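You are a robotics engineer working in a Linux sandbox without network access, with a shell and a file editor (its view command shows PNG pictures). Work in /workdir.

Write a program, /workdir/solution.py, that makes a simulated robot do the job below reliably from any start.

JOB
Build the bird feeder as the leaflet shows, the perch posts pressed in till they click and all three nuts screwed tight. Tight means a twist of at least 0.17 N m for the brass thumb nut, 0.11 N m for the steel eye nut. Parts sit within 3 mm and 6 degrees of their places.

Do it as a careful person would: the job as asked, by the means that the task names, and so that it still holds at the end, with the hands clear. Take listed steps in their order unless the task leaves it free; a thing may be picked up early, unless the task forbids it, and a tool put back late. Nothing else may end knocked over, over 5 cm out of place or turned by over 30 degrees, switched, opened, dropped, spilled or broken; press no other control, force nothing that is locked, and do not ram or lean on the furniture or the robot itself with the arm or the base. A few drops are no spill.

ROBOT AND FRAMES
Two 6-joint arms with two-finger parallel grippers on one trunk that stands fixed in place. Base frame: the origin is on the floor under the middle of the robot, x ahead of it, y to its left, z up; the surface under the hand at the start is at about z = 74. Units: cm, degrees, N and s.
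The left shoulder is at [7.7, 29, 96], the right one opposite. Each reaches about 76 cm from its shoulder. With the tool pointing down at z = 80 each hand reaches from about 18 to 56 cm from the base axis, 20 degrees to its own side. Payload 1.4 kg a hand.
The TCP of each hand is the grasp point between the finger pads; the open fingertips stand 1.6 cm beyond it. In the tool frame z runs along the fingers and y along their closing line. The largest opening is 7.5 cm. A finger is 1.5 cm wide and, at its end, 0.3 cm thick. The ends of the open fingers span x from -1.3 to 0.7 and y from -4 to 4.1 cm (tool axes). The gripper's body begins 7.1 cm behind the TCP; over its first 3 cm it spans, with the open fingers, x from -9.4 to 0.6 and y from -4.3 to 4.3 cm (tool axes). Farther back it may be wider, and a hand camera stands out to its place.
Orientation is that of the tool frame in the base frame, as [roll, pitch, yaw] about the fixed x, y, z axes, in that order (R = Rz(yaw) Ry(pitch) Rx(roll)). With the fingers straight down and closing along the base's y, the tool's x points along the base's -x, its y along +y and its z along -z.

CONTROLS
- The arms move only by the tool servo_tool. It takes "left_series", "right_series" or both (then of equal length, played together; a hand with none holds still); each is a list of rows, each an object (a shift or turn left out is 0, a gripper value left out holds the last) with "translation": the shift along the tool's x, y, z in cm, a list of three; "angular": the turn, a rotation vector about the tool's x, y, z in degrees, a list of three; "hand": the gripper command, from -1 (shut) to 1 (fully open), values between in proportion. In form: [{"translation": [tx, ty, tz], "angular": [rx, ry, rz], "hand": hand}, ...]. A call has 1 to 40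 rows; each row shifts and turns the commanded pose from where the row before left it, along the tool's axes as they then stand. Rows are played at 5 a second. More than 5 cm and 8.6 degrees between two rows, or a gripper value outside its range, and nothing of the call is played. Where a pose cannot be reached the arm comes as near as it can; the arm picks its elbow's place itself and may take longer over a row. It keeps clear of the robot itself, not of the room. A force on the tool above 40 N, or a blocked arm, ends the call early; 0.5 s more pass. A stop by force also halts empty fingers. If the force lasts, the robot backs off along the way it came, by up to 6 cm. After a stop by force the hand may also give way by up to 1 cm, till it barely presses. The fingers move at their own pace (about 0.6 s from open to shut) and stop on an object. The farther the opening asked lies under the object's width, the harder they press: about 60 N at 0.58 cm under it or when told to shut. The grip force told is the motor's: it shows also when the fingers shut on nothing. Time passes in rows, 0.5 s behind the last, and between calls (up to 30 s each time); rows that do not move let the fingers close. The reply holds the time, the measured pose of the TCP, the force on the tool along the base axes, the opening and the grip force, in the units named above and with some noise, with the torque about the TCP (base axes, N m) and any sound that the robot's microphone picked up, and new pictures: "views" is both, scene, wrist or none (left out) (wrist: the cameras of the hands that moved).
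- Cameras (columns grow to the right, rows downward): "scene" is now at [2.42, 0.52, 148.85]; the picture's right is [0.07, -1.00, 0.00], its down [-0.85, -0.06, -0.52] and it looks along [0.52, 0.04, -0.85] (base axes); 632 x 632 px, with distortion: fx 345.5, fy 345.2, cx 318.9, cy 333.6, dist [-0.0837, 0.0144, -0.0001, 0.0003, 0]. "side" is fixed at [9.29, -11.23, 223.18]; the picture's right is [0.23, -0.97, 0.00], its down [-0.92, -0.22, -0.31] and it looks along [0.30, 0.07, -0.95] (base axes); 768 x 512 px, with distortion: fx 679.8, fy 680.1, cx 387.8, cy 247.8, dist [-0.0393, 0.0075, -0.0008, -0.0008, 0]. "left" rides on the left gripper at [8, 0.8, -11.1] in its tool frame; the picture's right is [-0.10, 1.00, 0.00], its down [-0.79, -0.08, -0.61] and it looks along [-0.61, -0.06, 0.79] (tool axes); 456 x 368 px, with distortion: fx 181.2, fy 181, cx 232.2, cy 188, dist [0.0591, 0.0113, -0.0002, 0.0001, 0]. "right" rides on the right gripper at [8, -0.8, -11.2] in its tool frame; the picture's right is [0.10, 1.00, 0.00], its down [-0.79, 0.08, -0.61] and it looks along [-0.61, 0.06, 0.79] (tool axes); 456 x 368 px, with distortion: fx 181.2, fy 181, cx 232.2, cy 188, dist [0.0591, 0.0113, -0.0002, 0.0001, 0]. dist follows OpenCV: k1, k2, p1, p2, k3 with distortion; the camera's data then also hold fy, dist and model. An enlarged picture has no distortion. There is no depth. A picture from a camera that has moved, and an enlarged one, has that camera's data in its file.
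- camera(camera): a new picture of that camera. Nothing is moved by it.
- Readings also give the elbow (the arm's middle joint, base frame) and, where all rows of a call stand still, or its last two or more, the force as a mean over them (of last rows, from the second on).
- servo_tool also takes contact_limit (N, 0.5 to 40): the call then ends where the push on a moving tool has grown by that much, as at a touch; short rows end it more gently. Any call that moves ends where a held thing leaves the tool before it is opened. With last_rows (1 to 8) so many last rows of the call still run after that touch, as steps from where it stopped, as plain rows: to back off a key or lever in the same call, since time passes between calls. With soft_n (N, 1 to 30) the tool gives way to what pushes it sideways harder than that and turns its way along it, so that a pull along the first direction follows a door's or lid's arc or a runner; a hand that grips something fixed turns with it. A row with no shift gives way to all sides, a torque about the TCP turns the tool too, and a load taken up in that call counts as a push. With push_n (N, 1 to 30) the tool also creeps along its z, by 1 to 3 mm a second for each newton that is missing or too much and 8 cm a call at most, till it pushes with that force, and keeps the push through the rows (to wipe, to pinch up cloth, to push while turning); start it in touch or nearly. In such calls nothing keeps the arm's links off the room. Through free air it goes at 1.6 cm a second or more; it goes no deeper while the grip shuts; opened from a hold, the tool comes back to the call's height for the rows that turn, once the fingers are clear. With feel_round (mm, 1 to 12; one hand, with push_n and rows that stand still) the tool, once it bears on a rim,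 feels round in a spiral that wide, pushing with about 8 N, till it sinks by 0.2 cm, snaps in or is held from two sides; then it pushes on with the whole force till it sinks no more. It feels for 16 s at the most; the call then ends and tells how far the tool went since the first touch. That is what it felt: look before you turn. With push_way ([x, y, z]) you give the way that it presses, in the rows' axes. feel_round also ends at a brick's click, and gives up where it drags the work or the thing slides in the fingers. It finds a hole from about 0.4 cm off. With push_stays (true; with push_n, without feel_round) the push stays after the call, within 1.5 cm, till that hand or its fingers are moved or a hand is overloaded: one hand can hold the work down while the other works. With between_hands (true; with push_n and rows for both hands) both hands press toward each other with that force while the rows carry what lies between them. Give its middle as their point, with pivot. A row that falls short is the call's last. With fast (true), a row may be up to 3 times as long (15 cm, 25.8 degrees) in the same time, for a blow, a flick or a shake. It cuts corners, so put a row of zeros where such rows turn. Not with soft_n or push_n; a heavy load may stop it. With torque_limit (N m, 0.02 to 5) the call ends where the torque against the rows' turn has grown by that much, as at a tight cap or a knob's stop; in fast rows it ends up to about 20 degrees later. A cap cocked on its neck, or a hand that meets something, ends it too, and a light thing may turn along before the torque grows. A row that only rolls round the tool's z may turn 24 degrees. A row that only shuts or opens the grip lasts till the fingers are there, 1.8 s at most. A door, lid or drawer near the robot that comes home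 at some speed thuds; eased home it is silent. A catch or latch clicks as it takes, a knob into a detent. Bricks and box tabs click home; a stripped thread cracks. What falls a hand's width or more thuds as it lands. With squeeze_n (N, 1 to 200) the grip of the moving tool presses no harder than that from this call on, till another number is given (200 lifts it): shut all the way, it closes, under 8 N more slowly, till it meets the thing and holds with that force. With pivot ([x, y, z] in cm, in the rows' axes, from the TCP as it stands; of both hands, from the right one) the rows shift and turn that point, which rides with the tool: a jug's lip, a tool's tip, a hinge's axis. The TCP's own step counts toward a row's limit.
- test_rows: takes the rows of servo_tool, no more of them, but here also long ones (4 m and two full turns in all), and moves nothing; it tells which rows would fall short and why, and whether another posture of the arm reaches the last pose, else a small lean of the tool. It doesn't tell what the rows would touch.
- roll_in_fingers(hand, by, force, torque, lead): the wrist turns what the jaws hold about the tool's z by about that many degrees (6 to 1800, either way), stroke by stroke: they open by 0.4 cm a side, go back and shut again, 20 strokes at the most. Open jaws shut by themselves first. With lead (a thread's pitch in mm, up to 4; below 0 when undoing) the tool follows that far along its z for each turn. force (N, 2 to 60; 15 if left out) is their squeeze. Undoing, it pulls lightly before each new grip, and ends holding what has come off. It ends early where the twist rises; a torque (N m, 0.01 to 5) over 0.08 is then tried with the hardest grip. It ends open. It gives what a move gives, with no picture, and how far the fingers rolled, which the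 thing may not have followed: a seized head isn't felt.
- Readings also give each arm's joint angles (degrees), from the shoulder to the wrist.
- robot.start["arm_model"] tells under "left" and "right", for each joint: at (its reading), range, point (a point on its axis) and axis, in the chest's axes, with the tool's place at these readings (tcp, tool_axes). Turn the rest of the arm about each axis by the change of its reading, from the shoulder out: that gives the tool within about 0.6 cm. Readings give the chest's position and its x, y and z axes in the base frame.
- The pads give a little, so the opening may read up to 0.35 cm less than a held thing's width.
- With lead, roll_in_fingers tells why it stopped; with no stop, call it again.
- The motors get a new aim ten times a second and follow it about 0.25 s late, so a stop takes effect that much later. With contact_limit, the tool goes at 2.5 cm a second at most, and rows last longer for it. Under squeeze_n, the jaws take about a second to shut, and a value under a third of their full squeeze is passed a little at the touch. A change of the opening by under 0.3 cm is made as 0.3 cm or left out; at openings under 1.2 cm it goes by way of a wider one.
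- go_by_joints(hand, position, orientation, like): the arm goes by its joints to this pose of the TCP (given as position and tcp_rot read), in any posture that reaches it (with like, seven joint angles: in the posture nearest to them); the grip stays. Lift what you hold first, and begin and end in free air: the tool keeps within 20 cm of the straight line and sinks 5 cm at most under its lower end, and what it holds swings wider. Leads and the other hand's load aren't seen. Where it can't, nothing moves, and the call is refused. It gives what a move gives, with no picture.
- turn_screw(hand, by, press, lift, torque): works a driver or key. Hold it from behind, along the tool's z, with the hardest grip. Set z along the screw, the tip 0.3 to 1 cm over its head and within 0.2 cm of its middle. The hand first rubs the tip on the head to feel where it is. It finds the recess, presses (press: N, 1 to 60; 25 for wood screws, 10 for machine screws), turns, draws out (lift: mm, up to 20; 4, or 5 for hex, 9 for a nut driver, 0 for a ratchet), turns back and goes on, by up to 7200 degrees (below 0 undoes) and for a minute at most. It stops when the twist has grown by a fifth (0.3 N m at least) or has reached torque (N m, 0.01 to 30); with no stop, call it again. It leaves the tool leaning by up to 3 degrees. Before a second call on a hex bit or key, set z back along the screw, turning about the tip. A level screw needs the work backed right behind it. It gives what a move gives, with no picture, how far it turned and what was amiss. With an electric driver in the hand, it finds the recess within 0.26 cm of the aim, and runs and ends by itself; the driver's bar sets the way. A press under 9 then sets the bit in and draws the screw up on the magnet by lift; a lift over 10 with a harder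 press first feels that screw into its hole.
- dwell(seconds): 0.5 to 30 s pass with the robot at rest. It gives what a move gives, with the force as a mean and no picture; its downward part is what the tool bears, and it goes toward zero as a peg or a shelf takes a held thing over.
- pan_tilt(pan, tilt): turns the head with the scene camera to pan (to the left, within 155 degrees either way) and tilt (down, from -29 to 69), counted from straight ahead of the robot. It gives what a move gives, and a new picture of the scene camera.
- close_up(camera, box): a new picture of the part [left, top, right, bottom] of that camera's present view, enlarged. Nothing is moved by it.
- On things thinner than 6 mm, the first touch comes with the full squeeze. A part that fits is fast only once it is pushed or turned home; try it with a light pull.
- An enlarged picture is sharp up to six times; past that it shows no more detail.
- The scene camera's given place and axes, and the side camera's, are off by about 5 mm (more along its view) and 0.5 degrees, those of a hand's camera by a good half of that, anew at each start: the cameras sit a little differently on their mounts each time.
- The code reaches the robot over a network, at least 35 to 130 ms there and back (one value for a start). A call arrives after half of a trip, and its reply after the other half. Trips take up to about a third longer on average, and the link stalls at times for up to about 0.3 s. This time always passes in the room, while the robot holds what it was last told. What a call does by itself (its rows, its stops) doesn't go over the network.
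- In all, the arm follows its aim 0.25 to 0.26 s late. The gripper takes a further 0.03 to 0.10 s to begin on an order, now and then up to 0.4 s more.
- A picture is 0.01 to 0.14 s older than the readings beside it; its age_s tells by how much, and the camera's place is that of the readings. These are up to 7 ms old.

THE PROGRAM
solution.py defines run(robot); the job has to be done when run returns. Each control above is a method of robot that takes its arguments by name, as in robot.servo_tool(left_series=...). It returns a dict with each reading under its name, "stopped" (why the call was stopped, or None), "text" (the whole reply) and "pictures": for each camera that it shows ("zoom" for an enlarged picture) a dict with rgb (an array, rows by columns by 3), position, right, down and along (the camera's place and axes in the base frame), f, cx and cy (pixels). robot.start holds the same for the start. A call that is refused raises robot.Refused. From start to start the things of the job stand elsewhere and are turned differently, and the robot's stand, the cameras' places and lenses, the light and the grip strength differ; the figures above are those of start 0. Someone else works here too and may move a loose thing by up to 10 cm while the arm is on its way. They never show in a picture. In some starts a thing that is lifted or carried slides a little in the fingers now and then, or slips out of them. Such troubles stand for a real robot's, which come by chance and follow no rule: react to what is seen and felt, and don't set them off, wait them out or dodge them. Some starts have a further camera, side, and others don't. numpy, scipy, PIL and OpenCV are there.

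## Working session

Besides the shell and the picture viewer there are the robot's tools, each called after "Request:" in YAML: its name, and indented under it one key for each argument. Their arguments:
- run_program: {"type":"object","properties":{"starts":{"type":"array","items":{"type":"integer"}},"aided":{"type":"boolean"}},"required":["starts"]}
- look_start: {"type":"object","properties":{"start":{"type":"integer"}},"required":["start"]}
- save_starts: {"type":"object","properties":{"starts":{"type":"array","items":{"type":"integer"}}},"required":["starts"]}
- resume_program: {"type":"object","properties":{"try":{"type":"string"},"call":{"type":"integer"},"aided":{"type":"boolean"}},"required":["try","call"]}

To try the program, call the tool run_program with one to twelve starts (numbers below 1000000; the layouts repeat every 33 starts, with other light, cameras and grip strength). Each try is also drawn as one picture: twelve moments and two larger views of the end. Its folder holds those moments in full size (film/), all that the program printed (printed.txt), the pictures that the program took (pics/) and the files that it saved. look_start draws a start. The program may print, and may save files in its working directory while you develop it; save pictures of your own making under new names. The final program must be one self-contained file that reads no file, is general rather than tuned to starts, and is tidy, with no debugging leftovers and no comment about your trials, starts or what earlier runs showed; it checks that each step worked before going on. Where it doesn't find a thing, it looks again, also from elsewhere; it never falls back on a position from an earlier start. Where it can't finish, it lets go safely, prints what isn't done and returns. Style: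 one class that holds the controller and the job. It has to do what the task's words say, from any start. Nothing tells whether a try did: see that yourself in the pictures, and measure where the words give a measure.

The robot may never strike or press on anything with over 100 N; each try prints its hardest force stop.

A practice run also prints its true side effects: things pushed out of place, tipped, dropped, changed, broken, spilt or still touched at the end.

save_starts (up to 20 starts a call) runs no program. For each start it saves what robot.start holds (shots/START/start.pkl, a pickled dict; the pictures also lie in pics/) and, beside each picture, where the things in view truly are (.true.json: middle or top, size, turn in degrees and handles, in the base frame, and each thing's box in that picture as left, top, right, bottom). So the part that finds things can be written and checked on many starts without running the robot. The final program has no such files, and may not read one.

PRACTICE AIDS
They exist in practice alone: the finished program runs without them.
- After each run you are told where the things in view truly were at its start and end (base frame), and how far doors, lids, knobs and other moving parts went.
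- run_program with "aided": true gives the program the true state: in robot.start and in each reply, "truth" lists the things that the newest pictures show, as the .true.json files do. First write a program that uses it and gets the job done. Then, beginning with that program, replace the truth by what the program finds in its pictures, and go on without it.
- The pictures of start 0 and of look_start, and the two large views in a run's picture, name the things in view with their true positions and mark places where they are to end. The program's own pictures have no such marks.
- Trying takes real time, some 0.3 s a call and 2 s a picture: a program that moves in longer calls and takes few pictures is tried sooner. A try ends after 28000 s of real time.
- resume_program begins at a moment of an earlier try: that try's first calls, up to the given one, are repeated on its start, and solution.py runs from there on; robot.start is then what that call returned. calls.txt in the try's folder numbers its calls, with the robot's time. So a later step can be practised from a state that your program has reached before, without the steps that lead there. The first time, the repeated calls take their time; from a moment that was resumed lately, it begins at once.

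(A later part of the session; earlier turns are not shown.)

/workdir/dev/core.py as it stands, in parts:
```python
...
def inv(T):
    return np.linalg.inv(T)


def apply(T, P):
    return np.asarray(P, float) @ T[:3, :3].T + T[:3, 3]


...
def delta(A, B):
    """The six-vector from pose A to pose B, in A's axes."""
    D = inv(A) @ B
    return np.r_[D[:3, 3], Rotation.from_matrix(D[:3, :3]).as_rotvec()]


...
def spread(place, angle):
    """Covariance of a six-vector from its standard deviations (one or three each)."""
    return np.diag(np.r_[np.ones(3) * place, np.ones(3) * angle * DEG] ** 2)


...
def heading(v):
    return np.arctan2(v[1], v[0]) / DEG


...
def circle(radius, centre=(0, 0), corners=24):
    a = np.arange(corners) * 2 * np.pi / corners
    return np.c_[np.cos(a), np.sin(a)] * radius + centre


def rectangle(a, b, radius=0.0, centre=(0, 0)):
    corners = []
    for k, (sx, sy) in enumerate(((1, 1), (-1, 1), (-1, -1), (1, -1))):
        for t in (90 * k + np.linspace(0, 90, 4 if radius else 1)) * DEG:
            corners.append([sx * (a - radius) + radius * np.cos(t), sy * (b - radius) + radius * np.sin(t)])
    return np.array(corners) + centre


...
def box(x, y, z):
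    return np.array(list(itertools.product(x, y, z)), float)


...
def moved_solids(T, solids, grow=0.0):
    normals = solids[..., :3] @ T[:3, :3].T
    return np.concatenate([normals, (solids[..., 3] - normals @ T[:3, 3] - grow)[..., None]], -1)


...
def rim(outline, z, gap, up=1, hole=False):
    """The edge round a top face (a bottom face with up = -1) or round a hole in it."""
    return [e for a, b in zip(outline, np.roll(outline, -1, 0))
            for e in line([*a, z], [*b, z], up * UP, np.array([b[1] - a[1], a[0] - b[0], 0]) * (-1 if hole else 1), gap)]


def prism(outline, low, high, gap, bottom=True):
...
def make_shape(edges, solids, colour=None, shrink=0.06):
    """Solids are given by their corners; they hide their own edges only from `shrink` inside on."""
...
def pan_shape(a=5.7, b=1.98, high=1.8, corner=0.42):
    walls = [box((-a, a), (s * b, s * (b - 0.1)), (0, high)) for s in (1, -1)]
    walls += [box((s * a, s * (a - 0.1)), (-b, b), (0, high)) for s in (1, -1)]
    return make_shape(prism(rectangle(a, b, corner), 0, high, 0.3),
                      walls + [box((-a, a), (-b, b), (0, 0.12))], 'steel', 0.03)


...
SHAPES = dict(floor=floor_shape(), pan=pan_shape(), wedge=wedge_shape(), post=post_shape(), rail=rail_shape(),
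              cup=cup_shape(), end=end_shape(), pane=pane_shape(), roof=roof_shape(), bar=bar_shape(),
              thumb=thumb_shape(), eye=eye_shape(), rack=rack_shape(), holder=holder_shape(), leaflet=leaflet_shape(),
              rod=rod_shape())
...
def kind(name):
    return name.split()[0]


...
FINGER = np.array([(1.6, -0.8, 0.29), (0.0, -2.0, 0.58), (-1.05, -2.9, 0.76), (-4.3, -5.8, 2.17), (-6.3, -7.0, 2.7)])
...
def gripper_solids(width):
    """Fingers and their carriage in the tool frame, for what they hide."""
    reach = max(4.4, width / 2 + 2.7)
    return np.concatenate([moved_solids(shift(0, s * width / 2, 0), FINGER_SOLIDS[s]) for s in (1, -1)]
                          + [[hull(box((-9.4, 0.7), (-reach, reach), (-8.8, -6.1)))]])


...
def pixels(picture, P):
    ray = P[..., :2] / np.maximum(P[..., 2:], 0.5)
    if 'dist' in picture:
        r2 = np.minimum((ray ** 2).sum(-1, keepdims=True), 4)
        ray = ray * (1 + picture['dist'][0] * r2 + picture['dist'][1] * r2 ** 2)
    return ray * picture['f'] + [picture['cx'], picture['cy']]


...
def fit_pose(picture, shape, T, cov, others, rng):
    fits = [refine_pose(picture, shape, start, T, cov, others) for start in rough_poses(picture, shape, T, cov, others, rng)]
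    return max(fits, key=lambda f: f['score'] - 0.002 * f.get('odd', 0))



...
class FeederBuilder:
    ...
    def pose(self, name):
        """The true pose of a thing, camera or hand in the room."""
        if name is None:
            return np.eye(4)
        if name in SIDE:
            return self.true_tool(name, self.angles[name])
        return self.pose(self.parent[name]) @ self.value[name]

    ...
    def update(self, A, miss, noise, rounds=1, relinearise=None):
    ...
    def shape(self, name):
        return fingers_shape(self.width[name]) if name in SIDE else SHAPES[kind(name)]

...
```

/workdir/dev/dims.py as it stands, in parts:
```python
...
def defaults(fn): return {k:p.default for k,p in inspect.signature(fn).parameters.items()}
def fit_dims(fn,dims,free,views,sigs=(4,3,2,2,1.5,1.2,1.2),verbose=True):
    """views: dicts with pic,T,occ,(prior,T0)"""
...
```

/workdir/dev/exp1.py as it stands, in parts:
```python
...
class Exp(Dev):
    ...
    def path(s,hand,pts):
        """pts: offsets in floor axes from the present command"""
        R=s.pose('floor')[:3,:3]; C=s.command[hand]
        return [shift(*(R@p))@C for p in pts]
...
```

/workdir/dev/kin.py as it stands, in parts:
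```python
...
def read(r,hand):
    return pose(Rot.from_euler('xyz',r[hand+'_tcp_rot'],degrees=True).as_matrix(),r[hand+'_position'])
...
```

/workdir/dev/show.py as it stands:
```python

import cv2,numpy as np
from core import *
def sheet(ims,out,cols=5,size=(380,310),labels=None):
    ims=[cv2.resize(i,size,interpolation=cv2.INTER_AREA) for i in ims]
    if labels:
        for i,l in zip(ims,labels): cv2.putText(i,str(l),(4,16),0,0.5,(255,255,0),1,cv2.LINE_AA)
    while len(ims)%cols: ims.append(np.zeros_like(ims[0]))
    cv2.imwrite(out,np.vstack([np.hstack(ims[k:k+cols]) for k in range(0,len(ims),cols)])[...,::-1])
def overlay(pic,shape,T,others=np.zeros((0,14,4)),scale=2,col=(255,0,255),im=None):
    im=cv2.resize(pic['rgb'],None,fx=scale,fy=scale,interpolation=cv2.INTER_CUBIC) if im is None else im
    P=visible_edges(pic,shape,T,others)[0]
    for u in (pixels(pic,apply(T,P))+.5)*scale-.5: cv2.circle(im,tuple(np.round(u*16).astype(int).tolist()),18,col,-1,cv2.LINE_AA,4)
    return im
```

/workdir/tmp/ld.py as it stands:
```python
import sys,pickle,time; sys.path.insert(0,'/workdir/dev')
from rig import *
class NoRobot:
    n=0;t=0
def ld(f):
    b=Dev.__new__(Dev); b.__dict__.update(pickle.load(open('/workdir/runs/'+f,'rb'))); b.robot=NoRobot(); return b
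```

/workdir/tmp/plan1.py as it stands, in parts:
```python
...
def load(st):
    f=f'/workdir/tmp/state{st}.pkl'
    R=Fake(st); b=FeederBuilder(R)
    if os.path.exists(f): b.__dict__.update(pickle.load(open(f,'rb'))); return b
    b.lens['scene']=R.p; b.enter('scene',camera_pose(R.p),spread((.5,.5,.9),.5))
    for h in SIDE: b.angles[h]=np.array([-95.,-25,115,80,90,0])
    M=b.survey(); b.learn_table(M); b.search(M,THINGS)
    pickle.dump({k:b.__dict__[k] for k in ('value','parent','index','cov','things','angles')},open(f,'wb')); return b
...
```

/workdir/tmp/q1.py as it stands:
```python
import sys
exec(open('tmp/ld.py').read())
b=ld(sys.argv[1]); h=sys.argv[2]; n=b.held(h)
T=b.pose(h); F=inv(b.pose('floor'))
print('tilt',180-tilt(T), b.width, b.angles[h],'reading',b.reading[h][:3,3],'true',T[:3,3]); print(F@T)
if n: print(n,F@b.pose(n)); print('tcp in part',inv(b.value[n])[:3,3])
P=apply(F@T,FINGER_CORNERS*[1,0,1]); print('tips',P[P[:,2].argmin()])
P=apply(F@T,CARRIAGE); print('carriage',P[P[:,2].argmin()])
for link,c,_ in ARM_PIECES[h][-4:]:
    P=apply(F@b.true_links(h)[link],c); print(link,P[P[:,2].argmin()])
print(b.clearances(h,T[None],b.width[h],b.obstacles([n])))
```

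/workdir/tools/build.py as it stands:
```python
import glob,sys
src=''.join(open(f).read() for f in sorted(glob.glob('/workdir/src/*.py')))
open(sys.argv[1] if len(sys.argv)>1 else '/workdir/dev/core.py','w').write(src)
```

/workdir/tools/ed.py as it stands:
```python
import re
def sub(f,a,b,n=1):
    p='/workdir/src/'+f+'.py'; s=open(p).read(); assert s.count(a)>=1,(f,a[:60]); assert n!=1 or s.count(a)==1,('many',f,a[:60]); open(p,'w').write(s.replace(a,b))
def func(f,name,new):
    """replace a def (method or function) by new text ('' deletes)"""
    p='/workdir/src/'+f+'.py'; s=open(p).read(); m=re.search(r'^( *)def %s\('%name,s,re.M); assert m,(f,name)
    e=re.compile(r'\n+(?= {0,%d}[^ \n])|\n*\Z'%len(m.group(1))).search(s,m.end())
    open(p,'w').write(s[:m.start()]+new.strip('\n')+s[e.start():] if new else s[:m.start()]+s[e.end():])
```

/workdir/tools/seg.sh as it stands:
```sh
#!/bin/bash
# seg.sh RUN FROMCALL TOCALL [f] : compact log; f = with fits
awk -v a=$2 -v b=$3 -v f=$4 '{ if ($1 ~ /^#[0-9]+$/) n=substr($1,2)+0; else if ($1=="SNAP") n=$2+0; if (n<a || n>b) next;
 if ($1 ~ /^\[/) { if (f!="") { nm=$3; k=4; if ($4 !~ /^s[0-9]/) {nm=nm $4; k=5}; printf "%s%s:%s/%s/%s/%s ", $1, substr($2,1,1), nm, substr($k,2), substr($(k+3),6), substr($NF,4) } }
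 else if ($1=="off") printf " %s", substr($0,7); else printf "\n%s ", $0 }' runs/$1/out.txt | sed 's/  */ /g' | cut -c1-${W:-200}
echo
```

View /workdir/tmp/a.jpg

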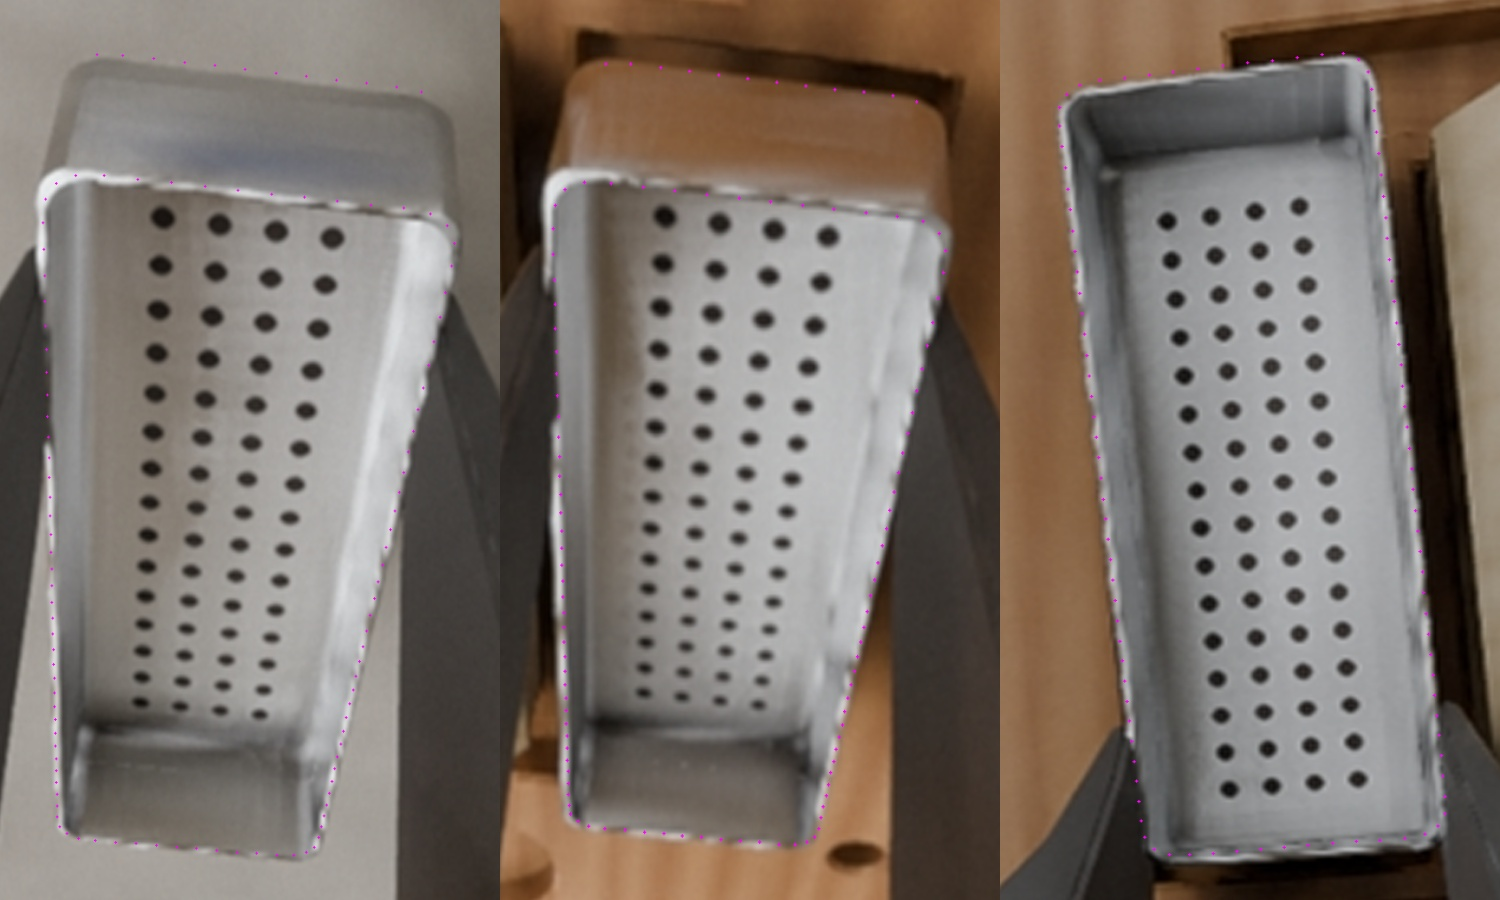

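```bash
cd /workdir; W=700 tools/seg.sh 029_start6 350 364 f;  W=700 tools/seg.sh 029_start6 495 511 f; cat > tmp/q3.py <<'E'
import sys,pickle,glob; sys.path.insert(0,'dev')
from core import *
from show import *
ims=[];lab=[]
for k in sys.argv[2:]:
    d=pickle.load(open('runs/%s/f%04d.pkl'%(sys.argv[1],int(k)),'rb')); p=d['pic']; n=d['name']; h=p['camera']
    f=260; s=f/p['f']; A=np.array([[s,0,250-s*p['cx']],[0,s,200-s*p['cy']]])
    ims.append(cv2.warpAffine(p['rgb'],A,(500,400))); G=inv(d['poses'][n])@d['poses'][h]; lab.append('%s %s'%(k,np.round(G[:3,3],2)))
sheet(ims,'tmp/a.jpg',3,(500,400),lab)
E
python3 tmp/q3.py 029_start6 119 124 127
```

```text
#350 412s before closing [0.05 0.12 0.01 0. 0. 0. ] [0.0, -0.2, 1.4] 
#351 413s closed 3.96 3.96 [218]l:pan1/0.77/0.20/6 
#353 415s in hand [ 0.06 0.01 0.08 -0.27 -0.18 0.97] [219]s:floor/0.88/0.01/0 [220]s:floor/0.86/0.03/0 [221]l:ALL/0.63/0.14/1 [222]l:floor/0.83/0.07/1 [223]l:pan1/0.80/0.48/4 [224]s:floor/0.81/0.08/6 [225]s:pan1/0.84/0.45/28 [226]l:floor/0.75/0.16/7 [227]l:pan1/0.88/0.51/3 off [-0.04 0.03 1.25 -0.04 -0.03 1.11] off [-0.02 -0.11 0.88 -0.03 -0.15 0.56]
#363 428s probed 0.01 [2.0, 0.5, 6.4] [0.58, -0.03, 0.08] [228]s:floor/0.87/0.03/0 [229]l:floor/0.77/0.12/3 [230]l:pan1/0.87/0.01/0 off [ 0.07 -0.01 0.84 0.07 -0.02 0.9 ] off [-0.06 -0.05 0.75 -0.06 -0.05 0.66] off [-0.14 -0.04 0.76 -0.14 -0.04 0.51]


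#495 570s closed 3.92 3.96 [317]l:pan1/0.76/0.10/2 
#497 571s in hand [ 0.06 -0. 0.05 -0.35 0.04 0.51] [318]s:floor/0.88/0.02/0 [319]s:floor/0.87/0.02/0 [320]l:ALL/0.59/0.11/1 [321]l:floor/0.85/0.06/0 [322]l:pan1/0.84/0.46/3 [323]s:floor/0.80/0.09/8 [324]s:pan1/0.87/0.45/28 [325]l:floor/0.66/0.13/6 [326]l:pan1/0.85/0.54/3 off [ 0.03 -0.01 0.92 0.03 0.01 0.92] off [-0.15 0.02 0.82 -0.16 -0.01 0.68] off [-0.12 0.01 0.68 -0.12 -0.01 0.56]
#510 588s probed 0.11 [-3.9, 1.4, 10.2] [1.09, -0.22, 0.37] [327]s:floor/0.86/0.04/1 [328]l:floor/0.82/0.21/8 [329]l:pan1/0.86/0.06/1 off [ 0.06 -0.02 0.94 0.06 -0.03 0.99] off [-0.11 -0.07 0.78 -0.11 -0.12 0.64]
```

View /workdir/tmp/a.jpg

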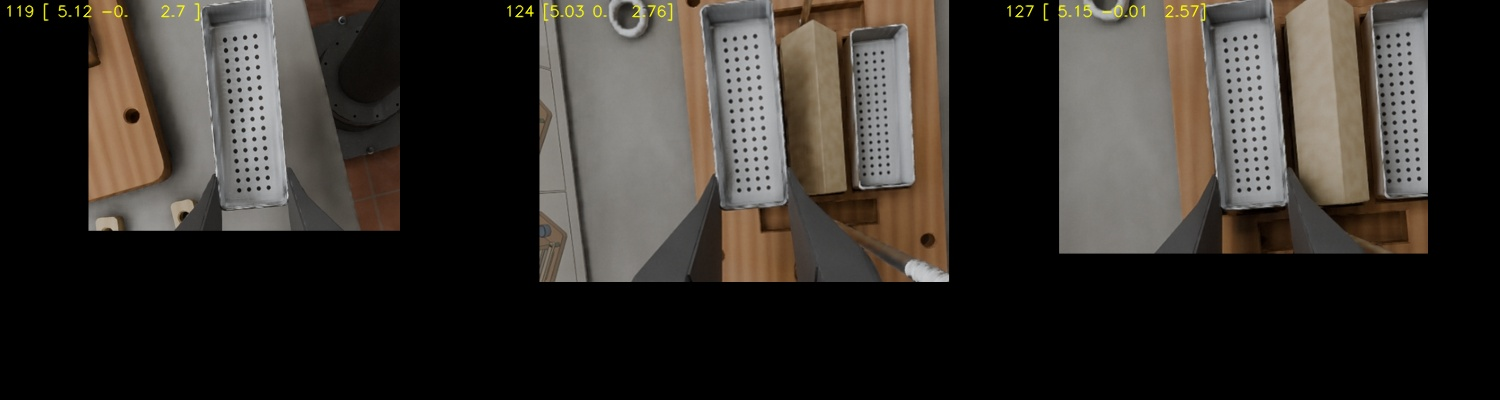

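```bash
cd /workdir; cat > tmp/q4.py <<'E'
import sys,pickle,glob; sys.path.insert(0,'dev')
from core import *
from show import *
from dims import *
def pan2(a=5.7, b=1.98, high=1.8, corner=0.42, px=0.63, py=0.7, r=0.115, z=0.1, w=0.08):
    walls = [box((-a, a), (s * b, s * (b - 0.1)), (0, high)) for s in (1, -1)]
    walls += [box((s * a, s * (a - 0.1)), (-b, b), (0, high)) for s in (1, -1)]
    e=prism(rectangle(a, b, corner), 0, high, 0.3)+rim(rectangle(a-w,b-w,corner-w),high,0.3,hole=True)
    for i in range(16):
        for j in range(4): e+=rim(circle(r,((i-7.5)*px,(j-1.5)*py),6),z,1,hole=True)
    return make_shape(e, walls + [box((-a, a), (-b, b), (0, 0.12))], 'steel', 0.06)
if __name__=='__main__':
  for f in ['029_start6/f0130.pkl','029_start6/f0136.pkl','029_start10/f0099.pkl','029_start10/f0057.pkl']:
    d=pickle.load(open('runs/'+f,'rb')); p=d['pic']; n=d['name']; n=[m for m in d['poses'] if kind(m)=='pan']; h=p['camera']
    n=min(n,key=lambda m:np.linalg.norm(d['poses'][m][:3,3]-d['poses'][h][:3,3])); T=inv(d['view'])@d['poses'][n]
    g=cv2.GaussianBlur(p['rgb'].mean(2).astype(np.float32),(0,0),1); bg=cv2.medianBlur(g.astype(np.uint8),21)
    k,l,st,c=cv2.connectedComponentsWithStats(((g<0.62*bg)).astype(np.uint8))
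    c=c[(st[:,4]>6)&(st[:,4]<120)&(st[:,2]<14)&(st[:,3]<14)]
    ray=np.c_[(c-[p['cx'],p['cy']])/p['f'],np.ones(len(c))]@T[:3,:3]; o=inv(T)[:3,3]; P=o+ray*((0.1-o[2])/ray[:,2:])
    P=P[(abs(P[:,0])<5.3)&(abs(P[:,1])<1.4)]; print(f,len(P)); print(np.round(np.sort(P[:,0])[::4],2)); print(np.round(np.sort(P[:,1])[::8],2))
E
python3 tmp/q4.py
```

```text
029_start6/f0130.pkl 64
[-4.67 -4.03 -3.4  -2.79 -2.17 -1.55 -0.92 -0.31  0.3   0.92  1.53  2.14
  2.76  3.36  3.96  4.56]
[-0.94 -0.93 -0.33 -0.32  0.28  0.29  0.89  0.9 ]
029_start6/f0136.pkl 64
[-4.69 -4.05 -3.42 -2.81 -2.18 -1.56 -0.93 -0.32  0.29  0.9   1.52  2.13
  2.75  3.34  3.94  4.55]
[-0.93 -0.92 -0.32 -0.31  0.29  0.3   0.89  0.91]
029_start10/f0099.pkl 30
[-4.01 -3.39 -2.78 -2.15 -1.52 -0.9  -0.27  0.34]
[-1.   -0.36  0.27  0.9 ]
029_start10/f0057.pkl 29
[-3.93 -3.34 -2.75 -2.17 -1.59 -1.01 -0.42  0.71]
[-0.92 -0.3   0.31  0.93]
```

```bash
cd /workdir; python3 - <<'E'
import json
t=json.load(open('tmp/truth20.json'))['0']
for x in t: print({k:v for k,v in x.items() if k in('name','size')})
E
cat > tmp/q5.py <<'E'
exec(open('tmp/q4.py').read().split("if __name__")[0])
views=[]
for r in ('029_start6','029_start8','029_start10','029_start11'):
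    fs=sorted(glob.glob('runs/%s/f0*.pkl'%r)); got=0; last=None
    for f in fs:
        d=pickle.load(open(f,'rb')); p=d['pic']; h=p['camera']
        if kind(d['name'])!='pan' or h=='scene': continue
        n=d['name']; G=inv(d['poses'][n])@d['poses'][h]
        if last is not None and np.linalg.norm(G[:3,3]-last[0])<1 and last[1]>=2: continue
        last=(G[:3,3],1 if last is None or np.linalg.norm(G[:3,3]-last[0])>=1 else last[1]+1)
        T=inv(d['view'])@d['poses'][n]; occ=moved_solids(inv(d['view'])@d['poses'][h],gripper_solids(d['width'][h]),0.1)
        f_=fit_pose(p,pan2(px=0.615,py=0.615),T,spread(0.3,1.5),occ,np.random.default_rng(0))
        print(f,round(f_['score'],2),np.round(delta(T,f_['pose'])[:3],2))
        views.append(dict(pic=p,T=f_['pose'],T0=f_['pose'],prior=spread(0.5,3),occ=occ))
pickle.dump(views,open('tmp/panviews.pkl','wb'))
d=defaults(pan2); d.update(px=0.615,py=0.615)
fit_dims(pan2,d,['a','b','high','r','z','w','py'],views,(2,1.5,1.2,1.2,1,1))
E
python3 tmp/q5.py
```

```text
{'name': 'feeder floor', 'size': [30.0, 19.0, 16.9]}
{'name': 'seed wedge', 'size': [11.4, 3.9, 3.6]}
{'name': 'steel seed pan', 'size': [11.4, 4.0, 1.8]}
{'name': 'blue water cup', 'size': [4.8, 4.8, 3.0]}
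{'name': 'perch rail', 'size': [22.6, 1.8, 1.0]}
{'name': 'hopper end', 'size': [1.8, 9.0, 12.5]}
{'name': 'clear hopper pane', 'size': [13.8, 0.3, 7.6]}
{'name': 'steel seed pan', 'size': [11.4, 4.0, 1.8]}
{'name': 'blue water cup', 'size': [4.8, 4.8, 3.0]}
{'name': 'perch rail', 'size': [22.6, 1.8, 1.0]}
{'name': 'hopper end', 'size': [1.8, 9.0, 12.5]}
{'name': 'clear hopper pane', 'size': [13.8, 0.3, 7.6]}
{'name': 'green feeder roof', 'size': [21.0, 14.4, 5.5]}
{'name': 'hanger bar', 'size': [18.0, 2.0, 1.6]}
{'name': 'green perch post', 'size': [1.6, 1.6, 4.0]}
{'name': 'green perch post', 'size': [1.6, 1.6, 4.0]}
runs/029_start6/f0088.pkl 0.71 [-0.26  0.    0.16]
runs/029_start6/f0093.pkl 0.64 [-0.19 -0.07  0.13]
runs/029_start6/f0119.pkl 0.84 [ 0.15 -0.07  0.23]
runs/029_start6/f0124.pkl 0.83 [ 0.07 -0.03  0.36]
runs/029_start8/f0063.pkl 0.74 [-0.2   0.04  0.2 ]
runs/029_start8/f0068.pkl 0.75 [-0.26 -0.04  0.27]
runs/029_start10/f0040.pkl 0.76 [-0.    0.02  0.2 ]
runs/029_start10/f0045.pkl 0.72 [-0.19 -0.03  0.24]
runs/029_start10/f0088.pkl 0.74 [-0.07  0.04  0.16]
runs/029_start10/f0093.pkl 0.7 [-0.19 -0.03  0.22]
runs/029_start10/f0230.pkl 0.74 [-0.09 -0.    0.16]
runs/029_start10/f0235.pkl 0.69 [-0.19 -0.05  0.2 ]
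runs/029_start11/f0037.pkl 0.76 [-0.06  0.03  0.17]
runs/029_start11/f0042.pkl 0.72 [-0.21 -0.07  0.25]
runs/029_start11/f0061.pkl 0.75 [-0.09  0.01  0.18]
runs/029_start11/f0066.pkl 0.71 [-0.24 -0.05  0.23]
score [0.74 0.67 0.9  0.83 0.79 0.79 0.81 0.73 0.79 0.72 0.76 0.71 0.76 0.77
 0.78 0.73] a=5.644(0.008) b=1.944(0.006) high=1.758(0.018) r=0.119(0.002) z=0.122(0.017) w=0.004(0.004) py=0.618(0.003)
```

```bash
cd /workdir; cat > tmp/q6.py <<'E'
exec(open('tmp/q4.py').read().split("if __name__")[0])
rng=np.random.default_rng(0); views=[]
for r in ('029_start6','029_start8','029_start10','029_start11'):
    got=0
    for f in sorted(glob.glob('runs/%s/f0*.pkl'%r)):
        d=pickle.load(open(f,'rb')); p=d['pic']; h=p['camera']
        if h!='scene' or got>=3: continue
        V=inv(d['view']); F=V@d['poses']['floor']
        for n in('pan 1','pan 2'):
            rel=inv(d['poses']['floor'])@d['poses'][n]
            if n==d['name'] or np.hypot(rel[0,3],abs(rel[1,3])-4.9)>0.3: continue
            occ=np.concatenate([moved_solids(V@d['poses'][m],SHAPES[kind(m)]['solids']) for m in d['poses'] if m not in(n,'floor','left','right')]+[moved_solids(V@d['poses'][m],gripper_solids(d['width'][m]),2.5) for m in SIDE])
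            ff=fit_pose(p,SHAPES['floor'],F,spread(0.05,0.1),np.concatenate([occ,moved_solids(V@d['poses'][n],SHAPES['pan']['solids'])]),rng)
            rel[2,3]=0.97; T=ff['pose']@rel
            sh=pan2(a=5.65,b=1.95,w=0.004,px=0.617,py=0.617,z=0.12)
            f_=fit_pose(p,sh,T,spread((0.1,0.1,0.02),(0.1,0.1,1)),occ,rng)
            if f_['count']>300 and f_['score']>0.6:
                got+=1; print(f,p['f'],round(f_['score'],2),f_['count']); views.append(dict(pic=p,T=f_['pose'],T0=f_['pose'],prior=spread((0.1,0.1,0.02),(0.1,0.1,1)),occ=occ))
d=defaults(pan2); d.update(a=5.65,b=1.95,w=0.004,px=0.617,py=0.617,z=0.12)
fit_dims(pan2,d,['a','b','high','r','px','py'],views,(1.2,1,1))
E
python3 tmp/q6.py
```

```text
runs/029_start6/f0125.pkl 1901.2 0.71 628
runs/029_start6/f0224.pkl 1884.0 0.74 628
runs/029_start6/f0323.pkl 1884.0 0.73 628
runs/029_start8/f0090.pkl 1734.2 0.79 628
runs/029_start8/f0122.pkl 1715.4 0.78 486
runs/029_start8/f0148.pkl 1710.8 0.78 598
runs/029_start10/f0271.pkl 1894.2 0.76 409
runs/029_start10/f0307.pkl 1913.2 0.77 484
runs/029_start10/f0342.pkl 1921.9 0.78 504
runs/029_start11/f0135.pkl 1896.8 0.8 491
runs/029_start11/f0170.pkl 1876.4 0.77 427
runs/029_start11/f0170.pkl 1876.4 0.8 416
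score [0.79 0.83 0.81 0.86 0.85 0.84 0.83 0.85 0.86 0.84 0.87 0.85] a=5.707(0.006) b=1.981(0.003) high=1.787(0.008) r=0.122(0.002) px=0.613(0.001) py=0.607(0.003)
```

```bash
cd /workdir; python3 - <<'E'
import sys; sys.path.insert(0,'tools')
from ed import *
func('10_shapes','pan_shape','''def pan_shape(a=5.7, b=1.98, high=1.8, corner=0.42, bead=0.09, pitch=0.613, radius=0.12):
    """Of its 16 by 4 drain holes, only so many count that the pattern cannot be taken for a shifted one."""
    walls = [box((-a, a), (s * b, s * (b - bead)), (0, high)) for s in (1, -1)]
    walls += [box((s * a, s * (a - bead)), (-b, b), (0, high)) for s in (1, -1)]
    edges = prism(rectangle(a, b, corner), 0, high, 0.4) + rim(rectangle(a - bead, b - bead, corner - bead), high, 0.6, hole=True)
    for hole in np.vstack([box((7.5, 6.5, -6.5, -7.5), (1.5, 0.5, -0.5, -1.5), (0,)), box((4.5, 1.5, -1.5, -4.5), (1.5, -1.5), (0,))]):
        edges += rim(circle(radius, pitch * hole[:2], 6), 0.12, 1, hole=True)
    return make_shape(edges, walls + [box((-a, a), (-b, b), (0, 0.12))], 'steel', 0.04)
''')
E
python3 tools/build.py; cat > tmp/q7.py <<'E'
import sys,pickle,glob; sys.path.insert(0,'dev')
from core import *
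for r,ks in (('029_start6',(88,93,119,124,127,130,218,223,226)),('029_start8',(63,68)),('029_start10',(40,45,48,88,93,96,99)),('029_start11',(37,42,61,66))):
    for k in ks:
        d=pickle.load(open('runs/%s/f%04d.pkl'%(r,k),'rb')); p=d['pic']; h=p['camera']
        n=min(['pan 1','pan 2'],key=lambda m:np.linalg.norm(d['poses'][m][:3,3]-d['poses'][h][:3,3]))
        T=inv(d['view'])@d['poses'][n]; occ=moved_solids(inv(d['view'])@d['poses'][h],gripper_solids(d['width'][h]),0.1)
        f=fit_pose(p,SHAPES['pan'],T,spread(0.35,2),occ,np.random.default_rng(0))
        print(r,k,round(f['score'],2),np.round(f['pose'][:3,3],2),np.round(delta(T,f['pose'])[:3],2))
E
python3 tmp/q7.py; sed -n 1,103p src/25_find.py | grep -n "edges" 
```

```text
029_start6 88 0.66 [-0.02 -2.52 14.82] [-0.27  0.    0.15]
029_start6 93 0.61 [-0.03 -2.55 14.82] [-0.19 -0.07  0.11]
029_start6 119 0.8 [-0.2  -5.31 16.21] [ 0.15 -0.07  0.22]
029_start6 124 0.8 [-0.21 -5.29 16.11] [ 0.08 -0.03  0.38]
029_start6 127 0.81 [-0.2  -5.28 16.1 ] [0.18 0.02 0.25]
029_start6 130 0.81 [-0.19 -5.27 16.06] [-0.02 -0.01 -0.05]
029_start6 218 0.81 [-0.23 -5.23 16.14] [ 0.24 -0.1   0.26]
029_start6 223 0.81 [-0.23 -5.21 16.04] [ 0.08 -0.02  0.4 ]
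029_start6 226 0.82 [-0.22 -5.21 16.04] [0.2  0.01 0.35]
029_start8 63 0.69 [-0.41  0.43 18.19] [-0.23  0.04  0.19]
029_start8 68 0.7 [-0.41  0.43 18.06] [-0.32 -0.04  0.3 ]
029_start10 40 0.67 [-0.59 -0.85 16.93] [-0.01  0.02  0.19]
029_start10 45 0.63 [-0.58 -0.86 16.85] [-0.2  -0.03  0.22]
029_start10 48 0.71 [-0.58 -0.83 16.76] [-0.01  0.03 -0.25]
029_start10 88 0.66 [-0.73  0.14 18.16] [-0.07  0.04  0.14]
029_start10 93 0.63 [-0.72  0.14 18.04] [-0.25 -0.03  0.26]
029_start10 96 0.73 [-0.72  0.15 17.96] [-0.3  -0.03  0.3 ]
029_start10 99 0.71 [-0.73  0.13 17.89] [-0.35 -0.05  0.31]
029_start11 37 0.72 [ 0.12 -0.35 16.96] [-0.09  0.03  0.18]
029_start11 42 0.63 [ 0.11 -0.37 16.84] [-0.27 -0.07  0.29]
029_start11 61 0.7 [-0.06  0.72 18.07] [-0.1   0.01  0.17]
029_start11 66 0.66 [-0.05  0.72 17.98] [-0.28 -0.05  0.24]
37:    """Where a picture (`scale` pixels to the cm) has sharp edges or is brighter than its surroundings."""
80:    edges = [cut(m * known + 0.25 * (1 - known), 0.25) for m in edge_maps(picture, level)]
88:            P, normals, outline, _ = visible_edges(endless(picture), shape, inv(view) @ T, NOTHING)
95:            score = sum(edges[w][v, u] for w, (u, v) in zip(ways, np.clip(np.round(at), 0, 2 * pad).astype(int))) / len(some)
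```

```bash
cd /workdir; W=500 tools/seg.sh 029_start10 664 673 f; sed -n '/^66[4-9] /,/^674 /p' runs/029_start10/moves.txt | cut -c1-250 | head; python3 tmp/q1.py 029_start10/snap0672.pkl right; grep -n "\[.*post 1" runs/029_start10/out.txt | sed -n 1,12p
```

```text
SNAP 664 ('fasten', ('post 2',)) t=744 wall 1081 cpu 78 {'servo_tool': 714, 'pan_tilt': 2, 'close_up': 284} 
#664 744s MOVE post 1 right fit cost 8.0 w1.6 tilt 50 slant 15 to [49.7 -9.36 75.01] grasp at [0. 1.09 2.43] [360]r:ALL/0.63/0.36/2 [361]r:post1/0.70/0.08/1 [362]r:post1/0.72/0.08/1 
#672 761s SETBACK stopped in row 7 (right hand): the force on the tool passed its limit at 53 N (the readings are from after the stop); the commanded pose is now the measured one [('install', 2574), ('carry_out', 2069), ('pick', 2000), ('close_on', 1980), ('insist', 1904)] 
SNAP 672 setback t=761 wall 1104 cpu 80 {'servo_tool': 733, 'pan_tilt': 2, 'close_up': 286} [363]s:floor/0.84/0.01/0 [364]s:roof/0.80/0.04/0 [365]s:end1/0.79/0.03/1 [366]s:rack/0.69/0.05/1 [367]s:end2/0.74/0.01/0 [368]s:pane1/0.81/0.01/0 [369]s:pane2/0.79/0.00/0 [370]s:holder/0.43/0.06/1 [371]s:rail1/0.82/0.02/0 [372]s:wedge/0.85/0.05/3 [373]s:cup1/0.79/0.08/2 [374]s:cup2/0.83/0.04/0 [375]s:post1/0.74/0.02/0 [376]s:post2/0.84/0.08/5 [377]s:post3/0.73/0.03/1 [378]s:post4/0.70/0.06/1 [379]s:thumb1

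664 743.5 (2.1) servo_tool {} rows[4] l p[51.24, 11.09, 81.91] F[3.4, -1.9, -0.3] M[0.01, 0.0, -0.01] w2.97 f0.0
665 750.1 (5.0) servo_tool {} rows[20] l p[-5.61, 50.24, 89.03] F[0.4, -0.4, 1.5] M[-0.02, 0.01, 0.03] w2.97 f0.1
666 756.6 (7.4) servo_tool {} rows[29] r p[36.19, -36.25, 81.7] F[0.3, 0.0, 0.2] M[-0.01, -0.02, -0.05] w3.28 f0.0
669 757.8 (1.2) servo_tool {} rows[2] r p[36.15, -36.08, 77.83] F[-0.9, -1.0, 1.0] M[-0.03, -0.02, 0.0] w3.28 f0.1
671 758.7 (1.0) servo_tool {} rows[1] r p[36.18, -36.18, 77.59] F[-1.2, -0.4, 1.6] M[0.04, 0.03, -0.03] w3.28 f0.2
672 761.2 (3.9) servo_tool {} rows[7] r p[36.22, -36.26, 77.67] F[0.6, 2.8, 4.4] M[0.62, 0.03, 0.03] w3.28 f0.2
    stopped in row 7 (right hand): the force on the tool passed its limit at 53 N (the readings are from after the stop); the commanded pose is now the measured one
673 762.6 (1.3) servo_tool {} rows[4] r p[36.11, -36.24, 81.73] F[0.4, -0.2, -1.8] M[0.01, -0.05, 0.0] w3.28 f0.0
674 763.4 (0.8) go_by_joints {'hand': 'right', 'position': [36.11, -36.24, 81.73], 'like': [16.2, 27.8, 0.0, 131.7, 23.8, 132.0, -85.5], 'orientation': [179.6, -42.09999999999999, -76.90000000000002]} rows[0] r p[36.14, -36.24, 81.75] F[0.3, -0.8, 0.
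tilt 41.73767128356977 {'left': 2.97, 'right': 3.28} [ 16.11  36.43 132.05  14.3  132.13 -85.53] reading [ 36.22 -36.26  77.67] true [ 36.42 -36.65  77.91]
[[ -0.71  -0.32  -0.63 -38.01]
 [ -0.24   0.95  -0.21   3.53]
 [  0.67   0.    -0.75   3.72]
 [  0.     0.     0.     1.  ]]
tips [-38.46   3.38   1.99]
carriage [-25.49   0.96   1.99]
3 [-23.2    4.86  10.53]
6 [-27.07   7.17   4.81]
6 [-28.91   5.9   11.22]
6 [-35.87   2.16  16.77]
(array([0.67]), array([1.15]))
278:   [146] scene post 1 s0.79 n137 part1.00 moved0.03 odd1
392:   [212] scene post 1 s0.74 n137 part1.00 moved0.03 odd0
639:   [361] right post 1 s0.70 n120 part1.00 moved0.08 odd1
640:   [362] right post 1 s0.72 n118 part1.00 moved0.08 odd1
655:   [375] scene post 1 s0.74 n137 part1.00 moved0.02 odd0
671:   [386] right post 1 s0.71 n120 part1.00 moved0.04 odd0
672:   [387] right post 1 s0.74 n118 part1.00 moved0.07 odd1
687:   [400] scene post 1 s0.74 n137 part1.00 moved0.02 odd0
703:   [411] right post 1 s0.70 n120 part1.00 moved0.04 odd0
704:   [412] right post 1 s0.74 n118 part1.00 moved0.03 odd0
719:   [425] scene post 1 s0.72 n137 part1.00 moved0.02 odd0
735:   [436] right post 1 s0.72 n120 part1.00 moved0.03 odd0
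```

```bash
cd /workdir; cat > tmp/q8.py <<'E'
import sys
exec(open('tmp/ld.py').read())
b=ld(sys.argv[1]); h=sys.argv[2]
T=b.pose(h); print(T); print(apply(T,CARRIAGE)[:4])
for n in b.things:
    c=apply(b.pose(n),b.shape(n)['middle'])
    if np.linalg.norm(c-T[:3,3])<22: print(n,c,heading(b.pose(n)[:2,0]))
E
python3 tmp/q8.py 029_start10/snap0672.pkl right;  python3 tmp/q8.py 029_start11/snap1289.pkl right; python3 tmp/q1.py 029_start11/snap1289.pkl right; sed -n '/^128[4-9] /,/^1291 /p' runs/029_start11/moves.txt | cut -c1-250 | head; ls runs/029_start10/film runs/029_start11/film
```

```text
[[  0.2   -0.97   0.17  36.42]
 [ -0.72  -0.26  -0.64 -36.65]
 [  0.67   0.01  -0.75  77.91]
 [  0.     0.     0.     1.  ]]
[[ 39.24 -22.56  78.15]
 [ 39.69 -24.3   76.13]
 [ 26.88 -25.9   78.28]
 [ 27.33 -27.64  76.27]]
end 1 [ 46.54 -39.52  80.9 ] 86.97624780985434
rack [ 47.05 -28.88  75.05] 87.27569438299538
end 2 [ 47.56 -18.32  80.94] -92.92709881054368
pane 1 [ 44.23 -28.74  78.49] 86.94730182838056
pane 2 [ 49.82 -29.04  78.43] 87.15525986439734
cup 1 [ 38.24 -52.46  75.43] -0.650866809512138
cup 2 [ 28.81 -33.7   75.44] -0.10497943057277613
post 1 [ 36.61 -36.88  74.78] -179.69675200719902
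thumb 1 [ 20.62 -40.61  74.69] -0.9594816169601791
[[ -0.02   1.    -0.04  26.08]
 [  0.62   0.04   0.78 -18.24]
 [  0.78  -0.01  -0.62  78.28]
 [  0.     0.     0.     1.  ]]
[[ 20.23 -31.25  76.48]
 [ 20.12 -29.15  74.79]
 [ 33.01 -30.7   76.38]
 [ 32.91 -28.59  74.7 ]]
rod 2 [40.42 -7.15 83.41] 86.54269605505665
end 2 [40.37 -7.13 81.33] 86.33854549100566
holder [ 41.72 -29.47  74.67] -89.7245865940988
rail 1 [32.7   0.73 78.38] -93.44115372723677
cup 1 [ 40.08 -11.58  76.55] 26.55185246393705
thumb 1 [40.34 -7.07 90.74] -136.33145806665414
pan 1 [35.89  0.42 76.04] 86.6894190754148
eye [ 26.04 -17.05  77.29] -179.90222415505116
post 3 [32.06 -9.3  77.16] 41.5256074962302
tilt 51.37017198706113 {'left': 3.31, 'right': 3.15} [ -8.75  39.01 142.38  15.69  41.92  72.06] reading [ 26.3  -17.78  77.55] true [ 26.08 -18.24  78.28]
[[  0.62   0.1    0.78 -19.33]
 [  0.06  -0.99   0.08  13.62]
 [  0.78   0.    -0.62   4.05]
 [  0.     0.     0.     1.  ]]
eye [[ -0.06  -1.     0.   -18.13]
 [  1.    -0.06   0.01  13.71]
 [ -0.01   0.     1.     0.91]
 [  0.     0.     0.     1.  ]]
tcp in part [-0.04  1.2   3.14]
tips [-26.27  12.9    2.2 ]
carriage [-30.56  18.89   0.51]
3 [-35.18   9.37   7.65]
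6 [-30.82  12.42   3.2 ]
6 [-29.84  13.14   9.88]
6 [-23.27  15.17  16.65]
(array([2.19]), array([1.19]))
1284 1429.2 (1.6) servo_tool {} rows[5] r p[27.2, -1.39, 78.87] F[-0.1, 0.0, -2.1] M[0.02, -0.03, 0.01] w3.15 f37.0
1286 1436.8 (7.4) servo_tool {} rows[31] r p[26.3, -17.78, 80.36] F[-0.3, -0.8, 0.0] M[0.0, -0.01, -0.01] w3.15 f37.2
1289 1438.5 (1.4) servo_tool {} rows[2] r p[26.3, -17.78, 77.55] F[-0.1, 0.4, -0.4] M[-0.1, -0.04, -0.01] w3.15 f36.9
    stopped in row 2 (right hand): the force on the tool passed its limit at 40 N (the readings are from after the stop); the commanded pose is now the measured one
1290 1440.1 (1.7) servo_tool {} rows[5] r p[26.3, -17.77, 81.41] F[1.5, -0.9, -1.3] M[0.01, -0.04, 0.01] w3.15 f37.1
1291 1440.9 (0.9) go_by_joints {'hand': 'right', 'position': [26.3, -17.77, 81.41], 'like': [-8.7, 28.7, 0.0, 143.4, 24.9, 41.9, 72.0], 'orientation': [-174.9, -50.099999999999994, 89.30000000000003]} rows[0] r p[26.31, -17.77, 81.4] F[0.5, -0.1, -0.
runs/029_start10/film:
00_0s.png
01_37s.png
02_67s.png
03_119s.png
04_172s.png
05_216s.png
06_310s.png
07_388s.png
08_542s.png
09_742s.png
10_826s.png
11_959s.png

runs/029_start11/film:
00_0s.png
01_37s.png
02_95s.png
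03_145s.png
04_211s.png
05_344s.png
06_483s.png
07_748s.png
08_884s.png
09_1038s.png
10_1277s.png
11_1474s.png
```

```bash
cd /workdir; cat > tmp/q9.py <<'E'
import sys,pickle,glob,json; sys.path.insert(0,'dev')
from core import *
from show import *
d=pickle.load(open('runs/029_start6/f0125.pkl','rb')); V=inv(d['view']); T=V@d['poses']['left']
# a later, wider picture of the same pose
import re
fs=sorted(glob.glob('runs/029_start6/pics/*_zoom.json'))
ims=[]
for f in fs:
    n=int(f.split('/')[-1][:3]); j=json.load(open(f))
    if abs(j['position'][2]-148.8)<3 and 215<n<250: print(f,j['f'],j['cx'])
E
python3 tmp/q9.py; ls runs/029_start10/*.jpg | grep surv; head -3 runs/029_start6/calls.txt; grep -n "confirm holder" runs/029_start10/out.txt
```

```text
runs/029_start6/pics/236_zoom.json 1515.4 445.5
runs/029_start6/pics/238_zoom.json 1515.4 445.5
runs/029_start6/pics/242_zoom.json 1901.2 475.0
runs/029_start6/pics/249_zoom.json 1515.4 445.5
runs/029_start10/survey292.jpg
runs/029_start10/survey35.jpg
runs/029_start10/survey395.jpg
runs/029_start10/survey687.jpg
runs/029_start10/survey709.jpg
runs/029_start10/survey731.jpg
runs/029_start10/survey753.jpg
runs/029_start10/survey833.jpg
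runs/029_start10/survey845.jpg
runs/029_start10/survey857.jpg
runs/029_start10/survey869.jpg
1 3.8 s servo_tool
2 5.0 s pan_tilt
3 5.2 s close_up
9:#18 5s confirm holder [0.37 0.4 ] needs 0.38 colour 0.52 part 1.00
```

View /workdir/runs/029_start10/survey687.jpg

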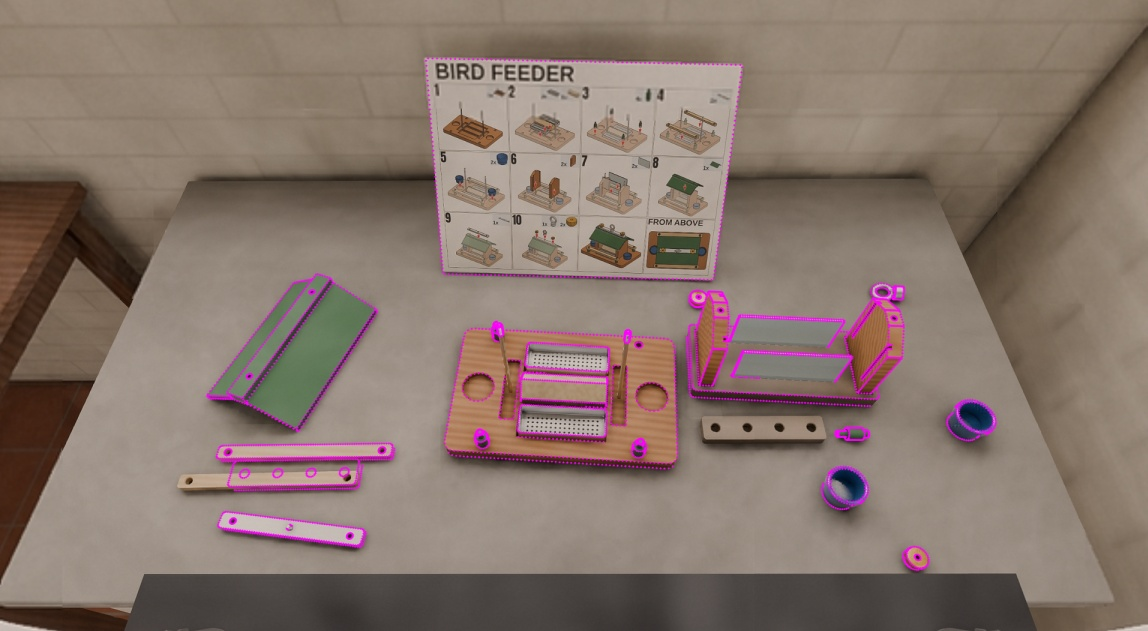

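```bash
cd /workdir; cat > tmp/q9.py <<'E'
import sys,pickle,glob,json; sys.path.insert(0,'dev')
from core import *
from show import *
d=pickle.load(open('runs/029_start6/f0125.pkl','rb')); V=inv(d['view']); T=V@d['poses']['left']
j=json.load(open('runs/029_start6/pics/249_zoom.json')); im=cv2.imread('runs/029_start6/pics/249_zoom.png'); p=dict(f=j['f'],cx=j['cx'],cy=j['cy'])
k=4; im=cv2.resize((255*(im/255)**0.6).astype(np.uint8),None,fx=k,fy=k,interpolation=cv2.INTER_CUBIC)
def poly(P,c):
    uv=((pixels(p,apply(T,P))+.5)*k).astype(np.int32); cv2.polylines(im,[uv],True,c,1,cv2.LINE_AA)
for y in (4.3,-4.3): poly(np.array([(-9.4,y,-6.1),(0.7,y,-6.1),(0.7,y,-8.8),(-9.4,y,-8.8)]),(0,255,255))
for s in (1,-1): poly(np.array([(b,s*(1.96+t),z) for z,b,t in FINGER]+[(0.6,s*(1.96+t),z) for z,b,t in FINGER[::-1]]),(255,0,255))
cv2.imwrite('tmp/a.jpg',im[:1100,:1300])
E
python3 tmp/q9.py
```

```text
(no output)
```

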